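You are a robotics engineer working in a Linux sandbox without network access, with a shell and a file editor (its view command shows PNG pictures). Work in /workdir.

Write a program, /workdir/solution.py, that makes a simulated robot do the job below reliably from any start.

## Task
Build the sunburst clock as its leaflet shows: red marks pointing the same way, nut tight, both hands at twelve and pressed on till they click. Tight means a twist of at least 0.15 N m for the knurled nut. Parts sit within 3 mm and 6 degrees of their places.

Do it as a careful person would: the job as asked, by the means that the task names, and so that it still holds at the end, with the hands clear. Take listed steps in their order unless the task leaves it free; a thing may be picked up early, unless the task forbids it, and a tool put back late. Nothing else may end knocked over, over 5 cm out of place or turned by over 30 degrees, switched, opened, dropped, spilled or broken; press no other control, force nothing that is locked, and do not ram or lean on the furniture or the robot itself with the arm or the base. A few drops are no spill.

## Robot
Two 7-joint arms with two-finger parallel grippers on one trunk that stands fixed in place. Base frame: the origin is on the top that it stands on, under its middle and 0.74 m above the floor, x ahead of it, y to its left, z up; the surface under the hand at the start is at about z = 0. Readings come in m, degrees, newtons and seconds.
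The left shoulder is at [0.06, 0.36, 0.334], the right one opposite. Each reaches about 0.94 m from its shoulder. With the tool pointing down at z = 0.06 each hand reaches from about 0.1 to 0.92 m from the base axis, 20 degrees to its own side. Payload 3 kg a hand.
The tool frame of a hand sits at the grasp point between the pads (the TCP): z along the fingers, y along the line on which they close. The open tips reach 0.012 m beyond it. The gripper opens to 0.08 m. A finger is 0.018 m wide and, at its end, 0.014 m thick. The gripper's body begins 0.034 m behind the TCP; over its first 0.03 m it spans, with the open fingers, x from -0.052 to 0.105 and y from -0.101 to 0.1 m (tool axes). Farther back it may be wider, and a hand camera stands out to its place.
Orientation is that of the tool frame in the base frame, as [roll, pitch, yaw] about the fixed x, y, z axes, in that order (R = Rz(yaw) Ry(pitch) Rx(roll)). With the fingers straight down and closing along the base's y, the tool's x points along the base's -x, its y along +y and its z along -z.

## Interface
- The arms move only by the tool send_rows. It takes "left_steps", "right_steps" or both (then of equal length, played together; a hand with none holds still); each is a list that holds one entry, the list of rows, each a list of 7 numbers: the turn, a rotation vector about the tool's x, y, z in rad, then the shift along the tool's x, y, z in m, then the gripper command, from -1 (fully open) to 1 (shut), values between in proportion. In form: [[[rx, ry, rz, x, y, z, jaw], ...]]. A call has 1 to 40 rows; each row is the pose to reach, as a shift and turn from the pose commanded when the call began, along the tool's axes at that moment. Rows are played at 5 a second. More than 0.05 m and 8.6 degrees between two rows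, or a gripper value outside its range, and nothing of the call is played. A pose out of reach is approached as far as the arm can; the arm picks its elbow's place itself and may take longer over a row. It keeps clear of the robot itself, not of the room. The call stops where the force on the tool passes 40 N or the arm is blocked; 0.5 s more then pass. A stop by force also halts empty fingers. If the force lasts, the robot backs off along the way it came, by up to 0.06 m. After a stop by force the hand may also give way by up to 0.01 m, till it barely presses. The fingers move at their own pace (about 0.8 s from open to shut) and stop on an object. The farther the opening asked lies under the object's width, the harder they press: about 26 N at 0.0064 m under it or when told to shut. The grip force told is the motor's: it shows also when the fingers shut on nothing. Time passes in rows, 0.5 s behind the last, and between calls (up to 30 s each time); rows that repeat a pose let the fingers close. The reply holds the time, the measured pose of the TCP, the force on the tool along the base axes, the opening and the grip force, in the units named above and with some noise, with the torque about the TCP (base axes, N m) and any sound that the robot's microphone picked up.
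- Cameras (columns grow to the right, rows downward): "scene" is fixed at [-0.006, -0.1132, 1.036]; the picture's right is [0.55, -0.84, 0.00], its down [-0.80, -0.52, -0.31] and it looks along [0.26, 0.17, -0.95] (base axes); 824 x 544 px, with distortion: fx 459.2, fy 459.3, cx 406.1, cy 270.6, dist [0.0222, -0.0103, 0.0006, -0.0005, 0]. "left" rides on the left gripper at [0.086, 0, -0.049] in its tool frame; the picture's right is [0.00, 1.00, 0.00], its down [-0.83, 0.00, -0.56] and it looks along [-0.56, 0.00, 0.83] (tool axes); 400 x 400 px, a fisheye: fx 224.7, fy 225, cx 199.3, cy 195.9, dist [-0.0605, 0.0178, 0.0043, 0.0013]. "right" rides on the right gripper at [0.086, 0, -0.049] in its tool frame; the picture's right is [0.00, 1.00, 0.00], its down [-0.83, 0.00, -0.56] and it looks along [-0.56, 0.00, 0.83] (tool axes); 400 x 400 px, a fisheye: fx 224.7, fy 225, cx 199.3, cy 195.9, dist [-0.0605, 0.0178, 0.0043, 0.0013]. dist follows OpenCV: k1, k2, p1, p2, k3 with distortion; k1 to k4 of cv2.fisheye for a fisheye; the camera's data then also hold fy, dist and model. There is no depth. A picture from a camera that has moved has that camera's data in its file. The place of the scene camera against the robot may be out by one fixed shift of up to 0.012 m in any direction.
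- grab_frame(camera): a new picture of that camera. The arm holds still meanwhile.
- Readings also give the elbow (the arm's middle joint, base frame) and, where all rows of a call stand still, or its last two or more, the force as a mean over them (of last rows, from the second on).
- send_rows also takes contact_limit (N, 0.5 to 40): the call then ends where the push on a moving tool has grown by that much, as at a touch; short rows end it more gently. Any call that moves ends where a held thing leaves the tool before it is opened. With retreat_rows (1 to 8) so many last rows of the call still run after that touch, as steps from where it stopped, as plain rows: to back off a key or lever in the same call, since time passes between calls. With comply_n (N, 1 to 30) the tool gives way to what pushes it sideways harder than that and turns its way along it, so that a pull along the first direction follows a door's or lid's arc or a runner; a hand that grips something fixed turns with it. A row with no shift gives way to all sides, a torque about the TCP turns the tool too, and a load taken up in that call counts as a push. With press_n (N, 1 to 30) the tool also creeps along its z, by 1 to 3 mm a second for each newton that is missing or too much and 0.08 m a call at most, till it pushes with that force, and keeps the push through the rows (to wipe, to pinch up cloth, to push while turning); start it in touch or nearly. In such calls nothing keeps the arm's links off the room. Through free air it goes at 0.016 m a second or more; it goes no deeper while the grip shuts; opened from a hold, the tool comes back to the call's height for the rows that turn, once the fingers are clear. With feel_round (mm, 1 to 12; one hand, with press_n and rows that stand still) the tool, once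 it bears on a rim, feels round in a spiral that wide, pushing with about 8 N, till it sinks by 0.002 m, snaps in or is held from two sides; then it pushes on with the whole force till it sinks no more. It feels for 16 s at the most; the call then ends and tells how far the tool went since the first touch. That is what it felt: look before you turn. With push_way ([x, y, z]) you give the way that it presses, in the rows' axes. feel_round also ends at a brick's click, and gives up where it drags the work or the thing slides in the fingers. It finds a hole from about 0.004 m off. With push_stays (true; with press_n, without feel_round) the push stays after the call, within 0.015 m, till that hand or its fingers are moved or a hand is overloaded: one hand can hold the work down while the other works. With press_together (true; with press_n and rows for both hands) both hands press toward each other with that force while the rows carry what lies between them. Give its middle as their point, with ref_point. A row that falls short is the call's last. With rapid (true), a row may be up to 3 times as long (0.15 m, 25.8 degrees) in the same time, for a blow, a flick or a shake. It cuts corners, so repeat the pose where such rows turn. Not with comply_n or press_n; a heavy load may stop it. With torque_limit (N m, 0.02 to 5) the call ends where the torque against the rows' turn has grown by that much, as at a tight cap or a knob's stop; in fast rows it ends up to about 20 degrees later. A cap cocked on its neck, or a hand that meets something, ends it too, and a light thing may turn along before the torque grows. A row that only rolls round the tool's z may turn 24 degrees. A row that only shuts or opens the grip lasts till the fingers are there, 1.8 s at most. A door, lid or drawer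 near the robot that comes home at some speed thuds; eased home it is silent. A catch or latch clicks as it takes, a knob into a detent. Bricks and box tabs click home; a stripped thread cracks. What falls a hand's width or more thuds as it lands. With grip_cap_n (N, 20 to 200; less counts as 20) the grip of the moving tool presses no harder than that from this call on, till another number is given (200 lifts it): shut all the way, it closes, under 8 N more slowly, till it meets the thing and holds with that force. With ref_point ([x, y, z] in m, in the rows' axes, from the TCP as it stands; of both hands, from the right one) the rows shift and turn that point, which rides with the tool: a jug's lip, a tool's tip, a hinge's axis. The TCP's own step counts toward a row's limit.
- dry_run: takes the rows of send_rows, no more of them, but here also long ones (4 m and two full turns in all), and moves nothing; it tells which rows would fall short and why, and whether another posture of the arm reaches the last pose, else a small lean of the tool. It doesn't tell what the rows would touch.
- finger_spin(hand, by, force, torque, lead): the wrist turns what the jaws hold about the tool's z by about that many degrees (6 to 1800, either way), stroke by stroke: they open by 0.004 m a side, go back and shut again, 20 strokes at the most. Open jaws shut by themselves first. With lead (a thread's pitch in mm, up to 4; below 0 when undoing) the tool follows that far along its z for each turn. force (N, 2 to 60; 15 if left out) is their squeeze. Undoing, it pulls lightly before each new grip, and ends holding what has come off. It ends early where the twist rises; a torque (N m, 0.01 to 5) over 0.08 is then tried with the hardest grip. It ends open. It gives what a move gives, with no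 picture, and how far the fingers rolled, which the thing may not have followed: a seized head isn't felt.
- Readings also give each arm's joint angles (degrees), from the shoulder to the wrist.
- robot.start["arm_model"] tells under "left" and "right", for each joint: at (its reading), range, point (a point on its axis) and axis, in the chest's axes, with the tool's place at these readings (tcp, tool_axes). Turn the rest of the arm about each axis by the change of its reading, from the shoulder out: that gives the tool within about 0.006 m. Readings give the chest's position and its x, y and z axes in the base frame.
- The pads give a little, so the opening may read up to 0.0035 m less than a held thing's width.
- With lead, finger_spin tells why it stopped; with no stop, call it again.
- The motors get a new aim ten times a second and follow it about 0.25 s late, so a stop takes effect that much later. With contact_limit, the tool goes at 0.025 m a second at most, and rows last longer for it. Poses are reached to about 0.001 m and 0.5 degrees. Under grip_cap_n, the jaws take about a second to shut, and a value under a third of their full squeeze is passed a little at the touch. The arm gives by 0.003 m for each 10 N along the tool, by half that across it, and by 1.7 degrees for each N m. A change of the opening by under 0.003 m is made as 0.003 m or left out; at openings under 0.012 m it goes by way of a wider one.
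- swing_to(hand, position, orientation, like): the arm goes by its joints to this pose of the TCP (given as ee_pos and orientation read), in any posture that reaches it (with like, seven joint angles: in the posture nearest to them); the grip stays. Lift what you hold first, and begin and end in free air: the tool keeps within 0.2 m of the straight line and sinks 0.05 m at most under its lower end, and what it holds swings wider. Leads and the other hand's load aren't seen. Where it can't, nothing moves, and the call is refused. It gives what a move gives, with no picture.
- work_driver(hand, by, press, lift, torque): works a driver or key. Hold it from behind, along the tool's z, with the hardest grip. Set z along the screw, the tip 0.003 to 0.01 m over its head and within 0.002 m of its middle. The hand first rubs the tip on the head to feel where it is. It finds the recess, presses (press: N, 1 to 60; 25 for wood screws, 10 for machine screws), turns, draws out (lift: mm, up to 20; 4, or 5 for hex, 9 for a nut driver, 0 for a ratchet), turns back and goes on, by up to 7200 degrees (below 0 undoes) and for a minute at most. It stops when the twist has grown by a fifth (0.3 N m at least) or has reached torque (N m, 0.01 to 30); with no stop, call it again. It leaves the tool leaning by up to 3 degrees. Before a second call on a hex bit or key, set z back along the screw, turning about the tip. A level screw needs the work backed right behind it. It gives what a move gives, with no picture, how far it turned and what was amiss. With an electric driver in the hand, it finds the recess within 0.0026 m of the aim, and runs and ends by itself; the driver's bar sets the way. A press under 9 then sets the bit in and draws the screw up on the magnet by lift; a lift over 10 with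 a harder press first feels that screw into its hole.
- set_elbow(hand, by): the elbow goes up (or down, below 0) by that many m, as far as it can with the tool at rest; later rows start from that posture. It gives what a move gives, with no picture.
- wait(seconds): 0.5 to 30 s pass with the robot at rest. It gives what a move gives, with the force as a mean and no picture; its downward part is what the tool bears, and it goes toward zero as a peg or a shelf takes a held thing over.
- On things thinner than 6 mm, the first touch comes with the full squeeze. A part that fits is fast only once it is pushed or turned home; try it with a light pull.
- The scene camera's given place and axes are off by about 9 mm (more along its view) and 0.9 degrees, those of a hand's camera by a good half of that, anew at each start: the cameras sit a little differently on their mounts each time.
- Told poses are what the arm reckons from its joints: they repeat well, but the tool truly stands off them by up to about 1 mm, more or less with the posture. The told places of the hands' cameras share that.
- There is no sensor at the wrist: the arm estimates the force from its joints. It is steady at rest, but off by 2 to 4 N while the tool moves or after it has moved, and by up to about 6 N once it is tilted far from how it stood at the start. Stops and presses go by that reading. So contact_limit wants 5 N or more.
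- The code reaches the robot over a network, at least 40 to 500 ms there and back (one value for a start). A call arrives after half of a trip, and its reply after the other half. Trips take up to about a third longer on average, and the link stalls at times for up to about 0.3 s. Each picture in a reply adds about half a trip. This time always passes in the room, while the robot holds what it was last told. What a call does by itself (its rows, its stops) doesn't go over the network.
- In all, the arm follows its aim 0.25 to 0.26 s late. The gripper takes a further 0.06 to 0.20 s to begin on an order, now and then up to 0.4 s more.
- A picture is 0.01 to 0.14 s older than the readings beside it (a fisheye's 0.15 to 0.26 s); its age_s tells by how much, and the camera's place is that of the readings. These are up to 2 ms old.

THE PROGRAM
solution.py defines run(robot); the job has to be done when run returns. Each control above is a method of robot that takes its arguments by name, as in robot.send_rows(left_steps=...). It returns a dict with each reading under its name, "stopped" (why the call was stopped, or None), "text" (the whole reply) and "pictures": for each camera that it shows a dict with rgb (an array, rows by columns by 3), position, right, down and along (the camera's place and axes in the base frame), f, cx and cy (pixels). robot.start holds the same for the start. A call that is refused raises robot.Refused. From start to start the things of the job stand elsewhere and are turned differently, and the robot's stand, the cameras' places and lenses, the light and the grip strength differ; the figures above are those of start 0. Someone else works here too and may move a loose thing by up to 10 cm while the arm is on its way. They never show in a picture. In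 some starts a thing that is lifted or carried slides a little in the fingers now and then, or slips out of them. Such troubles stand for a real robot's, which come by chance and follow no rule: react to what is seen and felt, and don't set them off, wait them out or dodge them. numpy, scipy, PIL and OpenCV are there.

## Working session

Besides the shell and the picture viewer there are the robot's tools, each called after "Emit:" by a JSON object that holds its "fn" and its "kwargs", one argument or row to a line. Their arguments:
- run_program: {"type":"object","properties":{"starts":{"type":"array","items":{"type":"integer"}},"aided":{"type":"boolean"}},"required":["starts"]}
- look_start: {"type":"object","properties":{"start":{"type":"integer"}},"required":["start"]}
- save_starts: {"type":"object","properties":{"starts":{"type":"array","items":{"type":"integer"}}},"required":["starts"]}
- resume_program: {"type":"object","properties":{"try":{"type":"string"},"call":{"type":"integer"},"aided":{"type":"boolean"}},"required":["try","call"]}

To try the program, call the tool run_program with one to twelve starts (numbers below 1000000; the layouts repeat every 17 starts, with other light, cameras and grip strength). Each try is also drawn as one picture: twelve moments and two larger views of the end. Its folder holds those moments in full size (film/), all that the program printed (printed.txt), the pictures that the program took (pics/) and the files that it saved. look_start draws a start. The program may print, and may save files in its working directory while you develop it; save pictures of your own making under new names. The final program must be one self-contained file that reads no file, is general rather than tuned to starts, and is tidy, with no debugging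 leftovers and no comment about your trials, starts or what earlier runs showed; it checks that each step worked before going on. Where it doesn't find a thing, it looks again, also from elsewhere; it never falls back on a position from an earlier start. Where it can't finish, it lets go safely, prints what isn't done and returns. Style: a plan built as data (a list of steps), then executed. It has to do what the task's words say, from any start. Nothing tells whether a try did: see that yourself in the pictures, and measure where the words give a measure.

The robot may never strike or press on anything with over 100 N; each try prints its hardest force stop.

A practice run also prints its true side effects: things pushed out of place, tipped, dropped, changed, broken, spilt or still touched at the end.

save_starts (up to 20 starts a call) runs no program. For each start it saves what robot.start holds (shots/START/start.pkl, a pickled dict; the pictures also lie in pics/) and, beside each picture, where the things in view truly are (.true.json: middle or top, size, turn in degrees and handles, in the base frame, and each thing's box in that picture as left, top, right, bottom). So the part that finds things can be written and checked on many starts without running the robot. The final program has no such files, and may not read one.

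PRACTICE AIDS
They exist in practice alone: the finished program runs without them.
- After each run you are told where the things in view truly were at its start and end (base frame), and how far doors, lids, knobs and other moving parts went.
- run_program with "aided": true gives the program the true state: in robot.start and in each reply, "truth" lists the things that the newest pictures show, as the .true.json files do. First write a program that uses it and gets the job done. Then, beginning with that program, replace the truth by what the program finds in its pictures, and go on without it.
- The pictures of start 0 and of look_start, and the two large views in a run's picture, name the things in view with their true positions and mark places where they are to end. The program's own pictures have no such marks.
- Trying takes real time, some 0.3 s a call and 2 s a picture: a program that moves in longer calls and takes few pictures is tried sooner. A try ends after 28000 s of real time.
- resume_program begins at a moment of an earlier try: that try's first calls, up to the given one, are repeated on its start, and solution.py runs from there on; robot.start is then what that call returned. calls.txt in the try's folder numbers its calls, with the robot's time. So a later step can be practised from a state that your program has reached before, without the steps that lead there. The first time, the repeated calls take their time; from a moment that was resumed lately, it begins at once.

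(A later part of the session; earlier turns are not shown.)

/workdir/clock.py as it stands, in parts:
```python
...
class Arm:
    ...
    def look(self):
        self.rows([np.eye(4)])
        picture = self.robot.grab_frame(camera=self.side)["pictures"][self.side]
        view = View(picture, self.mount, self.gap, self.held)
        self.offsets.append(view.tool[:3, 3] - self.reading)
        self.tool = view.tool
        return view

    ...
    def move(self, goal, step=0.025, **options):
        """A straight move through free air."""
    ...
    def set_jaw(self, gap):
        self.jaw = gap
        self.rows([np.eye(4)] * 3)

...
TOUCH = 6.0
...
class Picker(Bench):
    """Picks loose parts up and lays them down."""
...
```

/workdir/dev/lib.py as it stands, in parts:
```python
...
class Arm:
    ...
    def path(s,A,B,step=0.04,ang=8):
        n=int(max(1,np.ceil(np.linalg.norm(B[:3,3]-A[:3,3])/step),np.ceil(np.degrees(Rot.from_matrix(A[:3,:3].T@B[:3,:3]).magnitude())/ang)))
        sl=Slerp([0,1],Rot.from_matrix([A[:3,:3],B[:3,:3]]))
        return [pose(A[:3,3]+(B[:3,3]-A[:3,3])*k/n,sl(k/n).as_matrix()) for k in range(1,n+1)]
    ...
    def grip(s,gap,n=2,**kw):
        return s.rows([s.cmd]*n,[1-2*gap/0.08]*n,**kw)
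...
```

```bash
cd /workdir; cut -c1-230 runs/032_start5/log.txt | head -24; head -14 runs/032_start5/calls.txt | tail -14; ls runs/032_start5/pics | head -20
```

```text
== 3 long brown ray at 8 call 0 t=0 real=0
choice None
choice ('left', 'cost 21.1 drawback 18.4 yaw 30 tilt 45 x -41 open 40 parked -50.0', array([ 19.,   1.,  28., 165., -20.,  58.,  -6.]), array([204.05, 346.72,  10.51]))
   fit#5 recognise long brown ray q=0.76 n=90 d=[-0.88 -0.13  0.06  0.04  0.05 -0.04] at=[204.02 345.83  10.56]
   fit#5 recognise long brown ray q=0.74 n=90 d=[0.6  0.16 0.04 0.04 0.05 0.68] at=[204.   345.84  10.54]
   fit#5 recognise long brown ray q=0.38 n=90 d=[-0.44 -0.    0.06  0.03 -0.08  1.95] at=[205.62 357.65  10.57]
   fit#5 confirm short teal ray q=0.78 n=76 d=[-0.43 -0.47 -0.52 -0.05  0.03  0.06] at=[250.74 339.37  10.06]
 #6 approach l {'contact_limit': 8.0} z=43.9 F=[2.0, -2.5, 0.3] T=0.34 gap=0.0396/0.1 
   fit#8 approach long brown ray q=0.76 n=90 d=[ 0.19  0.06 -0.02  0.01  0.05 -0.09] at=[203.99 346.03  10.54]
 #9 close_on l {'contact_limit': 7.0} z=27.2 F=[-0.1, -2.1, 0.1] T=0.05 gap=0.0396/0.0 
choice None
choice ('right', 'cost 22.0 drawback 17.7 yaw 30 tilt 38 x -41 open 40 parked -50.0', array([ 34.,  44.,  46., 121.,  43.,  -5.,  90.]), array([203.99, 346.03,  10.54]))
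   fit#21 recognise long brown ray q=0.07 n=90 d=[ 4.39  1.82  0.07 -0.   -0.    0.82] at=[203.01 350.68  10.61]
   fit#21 recognise long brown ray q=0.60 n=90 d=[ 1.49  0.31  0.22  0.    0.05 -0.66] at=[179.2  350.32  10.76]
   fit#21 recognise long brown ray q=0.18 n=90 d=[ 3.73 -1.11 -0.34 -0.   -0.08  0.34] at=[189.14 318.14  10.2 ]
   fit#21 confirm short teal ray q=0.78 n=76 d=[ 0.14  0.8  -0.62 -0.03  0.05 -0.04] at=[249.98 339.65   9.43]
choice None
choice None
   fit#31 seek long brown ray q=0.71 n=180 d=[-0.03  0.    0.5  -0.    0.06  0.05] at=[177.21 356.3    0.5 ]
   fit#31 seek long brown ray q=0.53 n=22 d=[-0.17  0.13 -0.    0.   -0.   -0.64] at=[313.05 310.48  -0.  ]
   fit#31 seek long brown ray q=0.83 n=180 d=[-0.56 -0.41  0.13 -0.01  0.05  0.1 ] at=[177.77 355.92  10.13]
   fit#31 seek long brown ray q=0.48 n=180 d=[-0.75 -0.34 -0.05 -0.   -0.04  1.95] at=[172.63 368.91   9.95]
   fit#31 seek long brown ray q=0.53 n=17 d=[2.18 0.84 0.02 0.   0.01 1.79] at=[315.5  310.77  10.02]
choice None
1 1.2 s send_rows
2 2.4 s send_rows
3 4.5 s swing_to
4 6.0 s swing_to
5 6.7 s send_rows
6 6.8 s grab_frame
7 11.1 s swing_to
8 11.9 s send_rows
9 12.0 s grab_frame
10 14.0 s swing_to
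11 14.8 s send_rows
12 14.9 s grab_frame
13 18.1 s swing_to
14 18.9 s send_rows
130_left.json
130_left.png
135_left.json
135_left.png
139_left.json
139_left.png
154_right.json
154_right.png
161_left.json
161_left.png
165_left.json
165_left.png
169_left.json
169_left.png
176_left.json
176_left.png
180_left.json
180_left.png
185_left.json
185_left.png
```

```bash
cd /workdir; cat > dev/probe7.py <<'EOF'
import sys; sys.path[:0]=['/workdir','/workdir/dev']
import spy,clock as C,numpy as np
from clock import *
class Stop(BaseException): pass
def close_on(self,arm,thing,grip):
    arm.move(thing.pose @ grip.tool, 0.002, contact_limit=TOUCH + 1); arm.look()
    for gap in [*np.arange(grip.opening-.0035, grip.width, -0.0035),0]:
        arm.set_jaw(gap); v=arm.look()
        print(round(gap*1e3,1),arm.gap,arm.force,[(t['centre'],t['yaw'],t['tilt']) for t in v.truth if 'brown' in t['name'] and t['centre'][0]<.21 and t['centre'][1]>.3])
    raise Stop
def run(robot):
    C.Picker.close_on=close_on
    try: spy.run(robot,'/workdir/runs/023_start5/state2.pkl',3,6)
    except Stop: pass
EOF
cat > solution.py <<'EOF'
import sys; sys.path[:0]=['/workdir','/workdir/dev']
import probe7
def run(robot): probe7.run(robot)
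EOF
```

```text
(no output)
```

Emit:
{"fn": "resume_program", "kwargs": {
  "try": "023_start5",
  "call": 109,
  "aided": true
}}

```text
start 5: the program ran to its end; ended at 196 s after 30 calls; force stops 0; side effects: clock long is still touched; picture: runs/033_start5/film.png
truly, at the start (base frame, m): clock back middle [0.304, 0.062, 0.028], turned -107.0 degrees; long brown ray middle [0.205, 0.352, 0.014], turned 80.0 degrees; long brown ray middle [0.298, 0.339, 0.014], turned 82.0 degrees; long brown ray middle [0.39, 0.326, 0.014], turned 84.0 degrees; short teal ray middle [0.249, 0.332, 0.014], turned 80.0 degrees; short teal ray middle [0.342, 0.319, 0.014], turned 82.0 degrees; short teal ray middle [0.435, 0.306, 0.014], turned 84.0 degrees; clock dial middle [0.444, -0.258, 0.007], turned -133.0 degrees; knurled nut middle [0.312, -0.175, 0.005], turned -1.0 degrees; short hour hand middle [0.307, -0.236, 0.005], turned 68.0 degrees; long minute hand middle [0.235, -0.258, 0.005], turned -110.0 degrees; clock leaflet middle [0.66, 0.082, 0.133], turned -91.0 degrees; medium tree tier middle [0.445, 0.635, 0.031], turned -108.0 degrees; ray rest middle [0.317, 0.328, 0.005], turned -98.0 degrees; star middle [0.29, 0.5, 0.035], turned -90.0 degrees; yellow peg light middle [0.309, 0.547, 0.025], turned -150.0 degrees
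truly, at the end (base frame, m): clock back middle [0.304, 0.062, 0.028], turned -107.0 degrees; long brown ray middle [0.176, 0.365, 0.015], turned 109.0 degrees; long brown ray middle [0.225, 0.002, 0.022], turned -137.0 degrees; long brown ray middle [0.384, 0.038, 0.022], turned -17.0 degrees; short teal ray middle [0.249, 0.332, 0.014], turned 80.0 degrees; short teal ray middle [0.342, 0.319, 0.014], turned 82.0 degrees; short teal ray middle [0.435, 0.306, 0.014], turned 84.0 degrees; clock dial middle [0.444, -0.258, 0.007], turned -133.0 degrees; knurled nut middle [0.312, -0.175, 0.005], turned -1.0 degrees; short hour hand middle [0.307, -0.236, 0.005], turned 68.0 degrees; long minute hand middle [0.235, -0.258, 0.005], turned -110.0 degrees; ray rest middle [0.317, 0.328, 0.005], turned -98.0 degrees; star middle [0.29, 0.5, 0.035], turned -90.0 degrees; red peg light middle [0.271, 0.547, 0.025], turned -150.0 degrees; yellow peg light middle [0.309, 0.547, 0.025], turned -150.0 degrees; peg block middle [0.29, 0.575, 0.008], turned -90.0 degrees
36.3 0.0365 [ 1.5 -2.9 -1. ] [([0.205, 0.352, 0.014], 80.0, 0)]
32.8 0.0324 [ 1.4 -2.9 -1. ] [([0.204, 0.353, 0.014], 78.0, 0)]
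29.3 0.0295 [ 1.5 -2.8 -0.9] [([0.203, 0.353, 0.014], 79.0, 0)]
25.8 0.0247 [ 1.5 -2.8 -1.1] [([0.187, 0.356, 0.014], 102.0, 0)]
22.3 0.0216 [ 1.5 -2.9 -1. ] [([0.186, 0.356, 0.014], 101.0, 0)]
0.0 0.0156 [ 1.5 -2.5 -0.8] [([0.176, 0.365, 0.015], 109.0, 2)]
```

```bash
cd /workdir && wc -l src/*.py && cat dev/build.sh && cat dev/spy.py && cat solution.py
```

```text
   77 src/a_geom.py
  162 src/b_shapes.py
  235 src/c_view.py
  292 src/d_kin.py
  149 src/e_arm.py
  250 src/f_bench.py
  281 src/g_grip.py
  320 src/h_job.py
   32 src/i_plan.py
 1798 total
#!/bin/bash
cat /workdir/src/[a-z]_*.py > /workdir/clock.py
"""dev instrumentation: logs fits and replies to log.txt, keeps pictures with truth, stores state per step"""
import sys,time,pickle,traceback; sys.path[:0]=['/workdir','/workdir/dev']
import clock as C, numpy as np
np.set_printoptions(precision=2,suppress=True,linewidth=200)
SC=np.array([1e3]*3+[57.3]*3)
SH={x.name:x for x in(C.BACK,C.DIAL,C.NUT,C.BROWN_RAY,C.TEAL_RAY,C.HOUR_HAND,C.MINUTE_HAND,C.LEAFLET)}
LOG=None
def log(*a):
    global LOG
    LOG=LOG or open('log.txt','w'); print(*a,file=LOG,flush=True)
class Spy:
    def __init__(s,robot):
        s._r=robot; s.start=robot.start; s.Refused=robot.Refused; s.n=0; s.truth=robot.start.get('truth'); s.fits=[]; s.views={}; s.t=0
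    def __getattr__(s,name):
        f=getattr(s._r,name)
        def call(**kw):
            s.n+=1
            try: r=f(**kw)
            except s.Refused as e: log(f' #{s.n} {name} REFUSED {e}'); raise
            if name=='grab_frame': s.truth=r.get('truth')
            else:
                side=kw.get('hand') or ('left' if 'left_steps' in kw else 'right'); s.t=r['t']
                opt={k:v for k,v in kw.items() if k not in('hand','left_steps','right_steps','position','orientation','like','push_way')}
                extra=[l[:110] for l in r['text'].split('\n') if not l.startswith(('left','right','chest','t:','stops so far'))]
                who=sys._getframe(1)
                while who.f_code.co_name in('rows','glide','move','rise','press','set_jaw','swing','hop'): last=who.f_code.co_name; who=who.f_back
                if opt or extra or r['stopped']: log(f" #{s.n} {who.f_code.co_name} {side[0]} {opt} z={r[side+'_ee_pos'][2]*1e3:.1f} F={r[side+'_force']} T={r[side+'_ft_torque'][2]} gap={r[side+'_finger_gap']}/{r[side+'_grip_force']} {extra or ''}")
            return r
        return call
def wrapm(cls,name,after):
    f=getattr(cls,name)
    def g(self,*a,**k):
        r=f(self,*a,**k); after(self,r,*a); return r
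    setattr(cls,name,g)
def install(robot):
    spy=Spy(robot); fit0=C.fit; V0=C.View.__init__
    def init(self,picture,*a,**k):
        V0(self,picture,*a,**k); self.pic=picture; self.n=spy.n; self.truth=spy.truth
    C.View.__init__=init
    def fit(shape,views,guess,spread,reach=4.,covers=lambda v,w:(),carrier=None):
        t=fit0(shape,views,guess,spread,reach,covers,carrier or (lambda v:np.eye(4)))
        who=sys._getframe(1)
        while who.f_code.co_name in('fit_back','<genexpr>'): who=who.f_back
        if views[0].mount.calibrated and (who.f_code.co_name!='seek' or t.quality>.45):
            log(f"   fit#{views[-1].n} {who.f_code.co_name} {shape.name} q={t.quality:.2f} n={sum(len(m.found) for m in t.matches)} d={C.untwist(C.inv(guess)@t.pose)*SC} at={t.pose[:3,3]*1e3}")
            spy.fits.append(dict(who=who.f_code.co_name,shape=shape.name,held=carrier is not None,guess=guess,pose=t.pose,q=t.quality,spread=spread,reach=reach,views=[v.n for v in views],covers=[[(c.shape.name,c.pose) for c in covers(v,t.pose)] for v in views]))
        for v in views: spy.views[v.n]=dict(pic=v.pic,gap=v.gap,error=v.mount.error,truth=v.truth)
        return t
    C.fit=fit
    wrapm(C.Picker,'choose',lambda j,r,*a: log('choice',r and (r.arm.side,f'cost {r.cost:.1f} drawback {r.grip.drawback:.1f} yaw {C.heading(r.grip.tool):.0f} tilt {180-C.lean(r.grip.tool):.0f} x {r.grip.tool[0,3]*1e3:.0f} open {r.grip.opening*1e3:.0f} parked {r.parked[0]}',r.posture.round(),r.thing.pose[:3,3]*1e3)))
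    wrapm(C.Job,'wring',lambda j,r,*a: log('   wring',round(r,3)))
    wrapm(C.Job,'choose_ball',lambda j,r,*a: log('ball',r.arm.side,round(r.cost,1),round(180-C.lean(r.grip.tool)),r.posture.round()))
    wrapm(C.Job,'offset',lambda j,r,*a: log('   offset',C.untwist(r)*SC))
    wrapm(C.Job,'nut_height',lambda j,r,*a: log('   nut height',round(r*1e3,2),[(t['yaw'],t['foot_top_z'][0]) for t in spy.truth or [] if t['name'] in('knurled nut','clock back')]))
    spy.save=lambda: pickle.dump(dict(fits=spy.fits,views=spy.views),open('fits.pkl','wb'))
    return spy
def restore(job,path):
    s=pickle.load(open(path,'rb'))
    job.set_back(s['back']); job.loose=[C.Thing(SH[n],p) for n,p in s['loose']]; job.mounted=[C.Thing(SH[n],p) for n,p in s['mounted']]
    job.room.leaflet=s['leaflet']; job.room.clutter=s['clutter']; job.kit_places=s.get('kit',[t.pose[:2,3] for t in job.loose]); job.ray_places=s.get('rays',[])
    for k,a in job.arms.items(): a.mount.error,a.offsets,a.jaw=s['err'][k]; a.mount.calibrated=True; a.read(a.reply)
def store(job,spy,path='state.pkl'):
    pickle.dump(dict(back=job.back,loose=[(t.shape.name,t.pose) for t in job.loose],mounted=[(t.shape.name,t.pose) for t in job.mounted],leaflet=job.room.leaflet,clutter=job.room.clutter,kit=job.kit_places,rays=job.ray_places,err={s:(a.mount.error,a.offsets,a.jaw) for s,a in job.arms.items()},n=spy.n),open(path,'wb'))
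def run(robot,state=None,first=0,last=99,prepare=None):
    spy=install(robot); job=C.Job(spy); t0=time.time()
    try:
        if state: restore(job,state)
        if prepare: prepare(job)
        for k,step in list(enumerate(C.PLAN))[first:last+1]:
            log(f'== {k} {step.name} call {spy.n} t={spy.t} real={time.time()-t0:.0f}')
            if not job.carry_out(step): print('GAVE UP at',step.name); job.carry_out(C.STAND_CLEAR); break
            store(job,spy,f'state{k}.pkl')
        else: print('done',round(time.time()-t0),'s')
    except Exception: traceback.print_exc(file=sys.stdout)
    log(f'== end call {spy.n} t={spy.t} real={time.time()-t0:.0f}'); spy.save()
import sys; sys.path[:0]=['/workdir','/workdir/dev']
import probe7
def run(robot): probe7.run(robot)
```

```bash
cd /workdir && cat src/a_geom.py src/b_shapes.py
```

```text
"""Builds the sunburst clock: rays, dial, nut and hands, in the order of its leaflet.

Every part is found by matching its known outline against the pictures of the hand
cameras, which are first calibrated on the clock back. Lengths are in m, angles in degrees.
"""
from collections import namedtuple
from contextlib import contextmanager
from itertools import chain, combinations_with_replacement, islice, product

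import cv2
import numpy as np
from numpy.linalg import inv, norm
from scipy.spatial.transform import Rotation

MM = 0.001
SIDES = ("right", "left")


class Setback(Exception):
    """A step did not work out as planned; it may be tried again."""


# ---------------------------------------------------------------- poses

def pose(position=(0, 0, 0), axes=np.eye(3)):
    result = np.eye(4)
    result[:3, :3], result[:3, 3] = axes, position
    return result


def turn(axis, degrees):
    return pose(axes=Rotation.from_euler(axis, degrees, degrees=True).as_matrix())


def shift(x=0.0, y=0.0, z=0.0):
    return pose((x, y, z))


def twist(vector):
    """The pose of a shift (first three numbers) and a rotation vector (last three, rad)."""
    return pose(vector[:3], Rotation.from_rotvec(vector[3:]).as_matrix())


def untwist(frame):
    return np.r_[frame[:3, 3], Rotation.from_matrix(frame[:3, :3]).as_rotvec()]


def carry(frame, points):
    return np.asarray(points) @ frame[:3, :3].T + frame[:3, 3]


def heading(frame):
    return np.degrees(np.arctan2(frame[1, 0], frame[0, 0]))


def lean(frame):
    return np.degrees(np.arccos(np.clip(frame[2, 2], -1, 1)))


def angle_of(frame):
    return np.degrees(norm(untwist(frame)[3:]))


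def wrap(degrees):
    return (degrees + 180) % 360 - 180


def level(frame, z):
    """The same place and heading, lying flat at height z."""
    return shift(frame[0, 3], frame[1, 3], z) @ turn("z", heading(frame))


def downward(yaw=0.0, tilt=0.0):
    """Fingers down with the camera looking toward yaw; a positive tilt raises the camera."""
    return turn("z", yaw) @ turn("y", 180 + tilt)


# ---------------------------------------------------------------- the parts' shapes

# Weights on log(red, green, blue) that are higher inside an outline than outside it.
TONES = {"gold": (0.5, 0.45, -0.8), "red": (1.0, -1.0, 0.0), "teal": (-0.9, 0.7, 0.2),
         "brown": (1.6, -3.25, 1.6), "grey": (-1.0, -0.2, 0.9), "dark": (-0.4, -0.3, -0.1),
         "black": (-0.55, -0.2, 0.35), "paper": (-0.9, 0.0, 1.4)}
ALWAYS, NEAR, FAR = 0, 1, -1
CELL = 0.5 * MM

# Short pieces of outline, three points each, with the inside on their left.
Edges = namedtuple("Edges", "points tangents bulge facing tone")


def circle(radius, x=0.0, y=0.0):
    angles = np.linspace(0, 2 * np.pi, 181)
    return np.c_[x + radius * np.cos(angles), y + radius * np.sin(angles)]


def mirrored(*half):
    """A closed outline from its left half, given from the front to the rear."""
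    left = np.array(half, float)
    return np.vstack([left, left[::-1] * [1, -1], left[:1]])


def spun(outline, degrees):
    return np.asarray(outline, float) @ turn("z", degrees)[:2, :2].T


class Shape:
    """A part's outlines and heights, drawn in mm. Its x axis is the way that it points."""

    def __init__(self, name, pitch, reach, symmetry=1):
        self.name, self.pitch, self.symmetry = name, pitch, symmetry
        self.reach = reach * MM
        self.edges = None
        self.tops = np.zeros((int(2 * self.reach / CELL) + 1,) * 2, np.float32)
        self.corners = np.zeros((0, 3))

    def line(self, path, z, tone, facing=ALWAYS, bulge=0.0):
        path = np.c_[np.asarray(path, float), np.broadcast_to(z, len(path))]
        lengths = np.r_[0, norm(np.diff(path, axis=0), axis=1).cumsum()]
        count = max(round(lengths[-1] / self.pitch), 10 if np.allclose(path[0], path[-1]) else 2)
        marks = (np.arange(3 * count) + 0.5) / (3 * count) * lengths[-1]

        def along(where):
            return np.stack([np.interp(where, lengths, axis) for axis in path.T], 1).reshape(count, 3, 3)

        tangents = along(marks + lengths[-1] / count / 6) - along(marks - lengths[-1] / count / 6)
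        tangents /= norm(tangents, axis=2, keepdims=True)
        keep = (tangents[:, 0] * tangents[:, 2]).sum(1) > 0.85
        new = Edges(along(marks)[keep] * MM, tangents[keep],
                    *(np.full(keep.sum(), value) for value in (bulge * MM, facing, tone)))
        self.edges = new if self.edges is None else Edges(*map(np.concatenate, zip(self.edges, new)))

    def fill(self, outline, top):
        cells = (np.asarray(outline) * MM + self.reach) / CELL
        cv2.fillPoly(self.tops, [np.round(cells * 16).astype(np.int32)], top * MM, shift=4)
        self.corners = np.vstack([self.corners, np.c_[outline, np.zeros(len(outline))][::1 + len(outline) // 12] * MM])

    def prism(self, outline, bottom, top, tone):
        self.line(outline, top, tone, FAR)
        self.line(outline, bottom, tone, NEAR)
        self.fill(outline, top)

    def top_at(self, points):
        cells = np.round((points[..., :2] + self.reach) / CELL).astype(int).clip(0, len(self.tops) - 1)
        return self.tops[cells[..., 1], cells[..., 0]]

    def hides(self, points, eye):
        """Which of these points, given in the part's frame, lie behind it when seen from the eye."""
        sight = (eye - points) / np.maximum(eye[2] - points[:, 2:], 1e-3)
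        low = np.maximum(-points[:, 2:], 0) + 0.6 * MM
        rises = low + np.linspace(0, 1, 24) ** 1.5 * np.maximum(self.tops.max() - points[:, 2:] - low, 0)
        probes = points[:, None] + sight[:, None] * rises[..., None]
        return (probes[..., 2] < self.top_at(probes)).any(1)


def back_shape():
    shape = Shape("clock back", 5, 146)
    shape.line(circle(58.2), 18, "grey", FAR)
    for outline in (circle(100.4), circle(90.8)[::-1]):
        shape.line(outline, 18, "gold", FAR)
        shape.line(outline, 14.5, "gold", NEAR)
    for way in (1, -1):
        shape.line([(140, 1.8 * way), (100, 31.3 * way)][::way], 17.5, "red")
    shape.fill(mirrored((142, 0), (100, 31)), 18)
    for angle in range(30, 360, 60):
        shape.line(spun(circle(0.01, 132.8), angle), 13.5, "gold", bulge=6.8)
        shape.fill(spun(circle(6.8, 132.8), angle), 10)
        for span, way in product(((62, 87), (103, 122)), (1, -1)):
            shape.line(spun([(x, 0) for x in span[::way]], angle), 13.5, "gold", bulge=1.75)
    for radius, top in ((58, 18), (7, 28), (4, 38), (2.5, 48), (1.5, 56)):
        shape.fill(circle(radius), top)
    return shape


def ray_shape(name, tip, tone):
    """Its origin is at its widest place."""
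    shape = Shape(name, 4, 76)
    shape.prism(mirrored((tip, 4.5), (0, 13.4), (-60, 7.5)), 0, 8, tone)
    for x in (-48, 7):
        shape.line(circle(2.6, x), 8, "dark")
    return shape


def dial_shape():
    shape = Shape("dial", 4, 60)
    shape.line(circle(55), 10.6, "gold", FAR, bulge=2)
    shape.line(circle(57), 0, "gold", NEAR)
    shape.line(circle(53)[::-1], 3, "gold", NEAR)
    shape.line(mirrored((49.5, 0), (34, 8.3)), 3, "red")
    for angle, way in product(range(30, 360, 30), (1, -1)):
        shape.line(spun([(40, -way), (49, -way)][::way], angle), 3, "dark")
    shape.fill(circle(57), 13)
    shape.fill(circle(53), 3)
    return shape


def nut_shape():
    shape = Shape("nut", 3, 16, symmetry=360)
    shape.prism(circle(12.85), 0, 7.8, "gold")
    shape.line(circle(4.1), 8.4, "dark")
    return shape


def hand_shape(name, tip, waist, root, hole):
    shape = Shape(name, 2, 53)
    blade = mirrored((tip, 0), waist, (6, root))
    for side in (blade[:3], blade[3:6]):
        shape.line(side, 0.5, "black")
    shape.fill(blade, 1)
    shape.prism(circle(5.9)[12:-12], 0, 8.8, "black")
    shape.line(circle(hole), 9, "dark")
    return shape


def leaflet_shape():
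    """Its origin is the middle of its foot, and it leans along x."""
    shape = Shape("leaflet", 12, 215)
    shape.line([(0, 210), (0, -210)], 0, "paper")
    run = 1 / np.tan(np.radians(LEAFLET_SLOPE))
    for way in (1, -1):
        heights = np.array([4.0, 100])[::way]
        shape.line([(z * run, -210 * way) for z in heights], heights, "paper")
    return shape


LEAFLET_WIDTH, LEAFLET_HEIGHT, LEAFLET_SLOPE = 0.42, 0.265, 62.0
BACK, DIAL, NUT, LEAFLET = back_shape(), dial_shape(), nut_shape(), leaflet_shape()
BROWN_RAY = ray_shape("long brown ray", 72, "brown")
TEAL_RAY = ray_shape("short teal ray", 44, "teal")
HOUR_HAND = hand_shape("hour hand", 34.8, (21, 5.0), 2.4, 2.5)
MINUTE_HAND = hand_shape("minute hand", 50.5, (31, 3.45), 2.2, 1.55)


class Thing:
    """A part and where it is."""

    def __init__(self, shape, where, quality=1.0):
        self.shape, self.pose, self.quality = shape, where, quality
```

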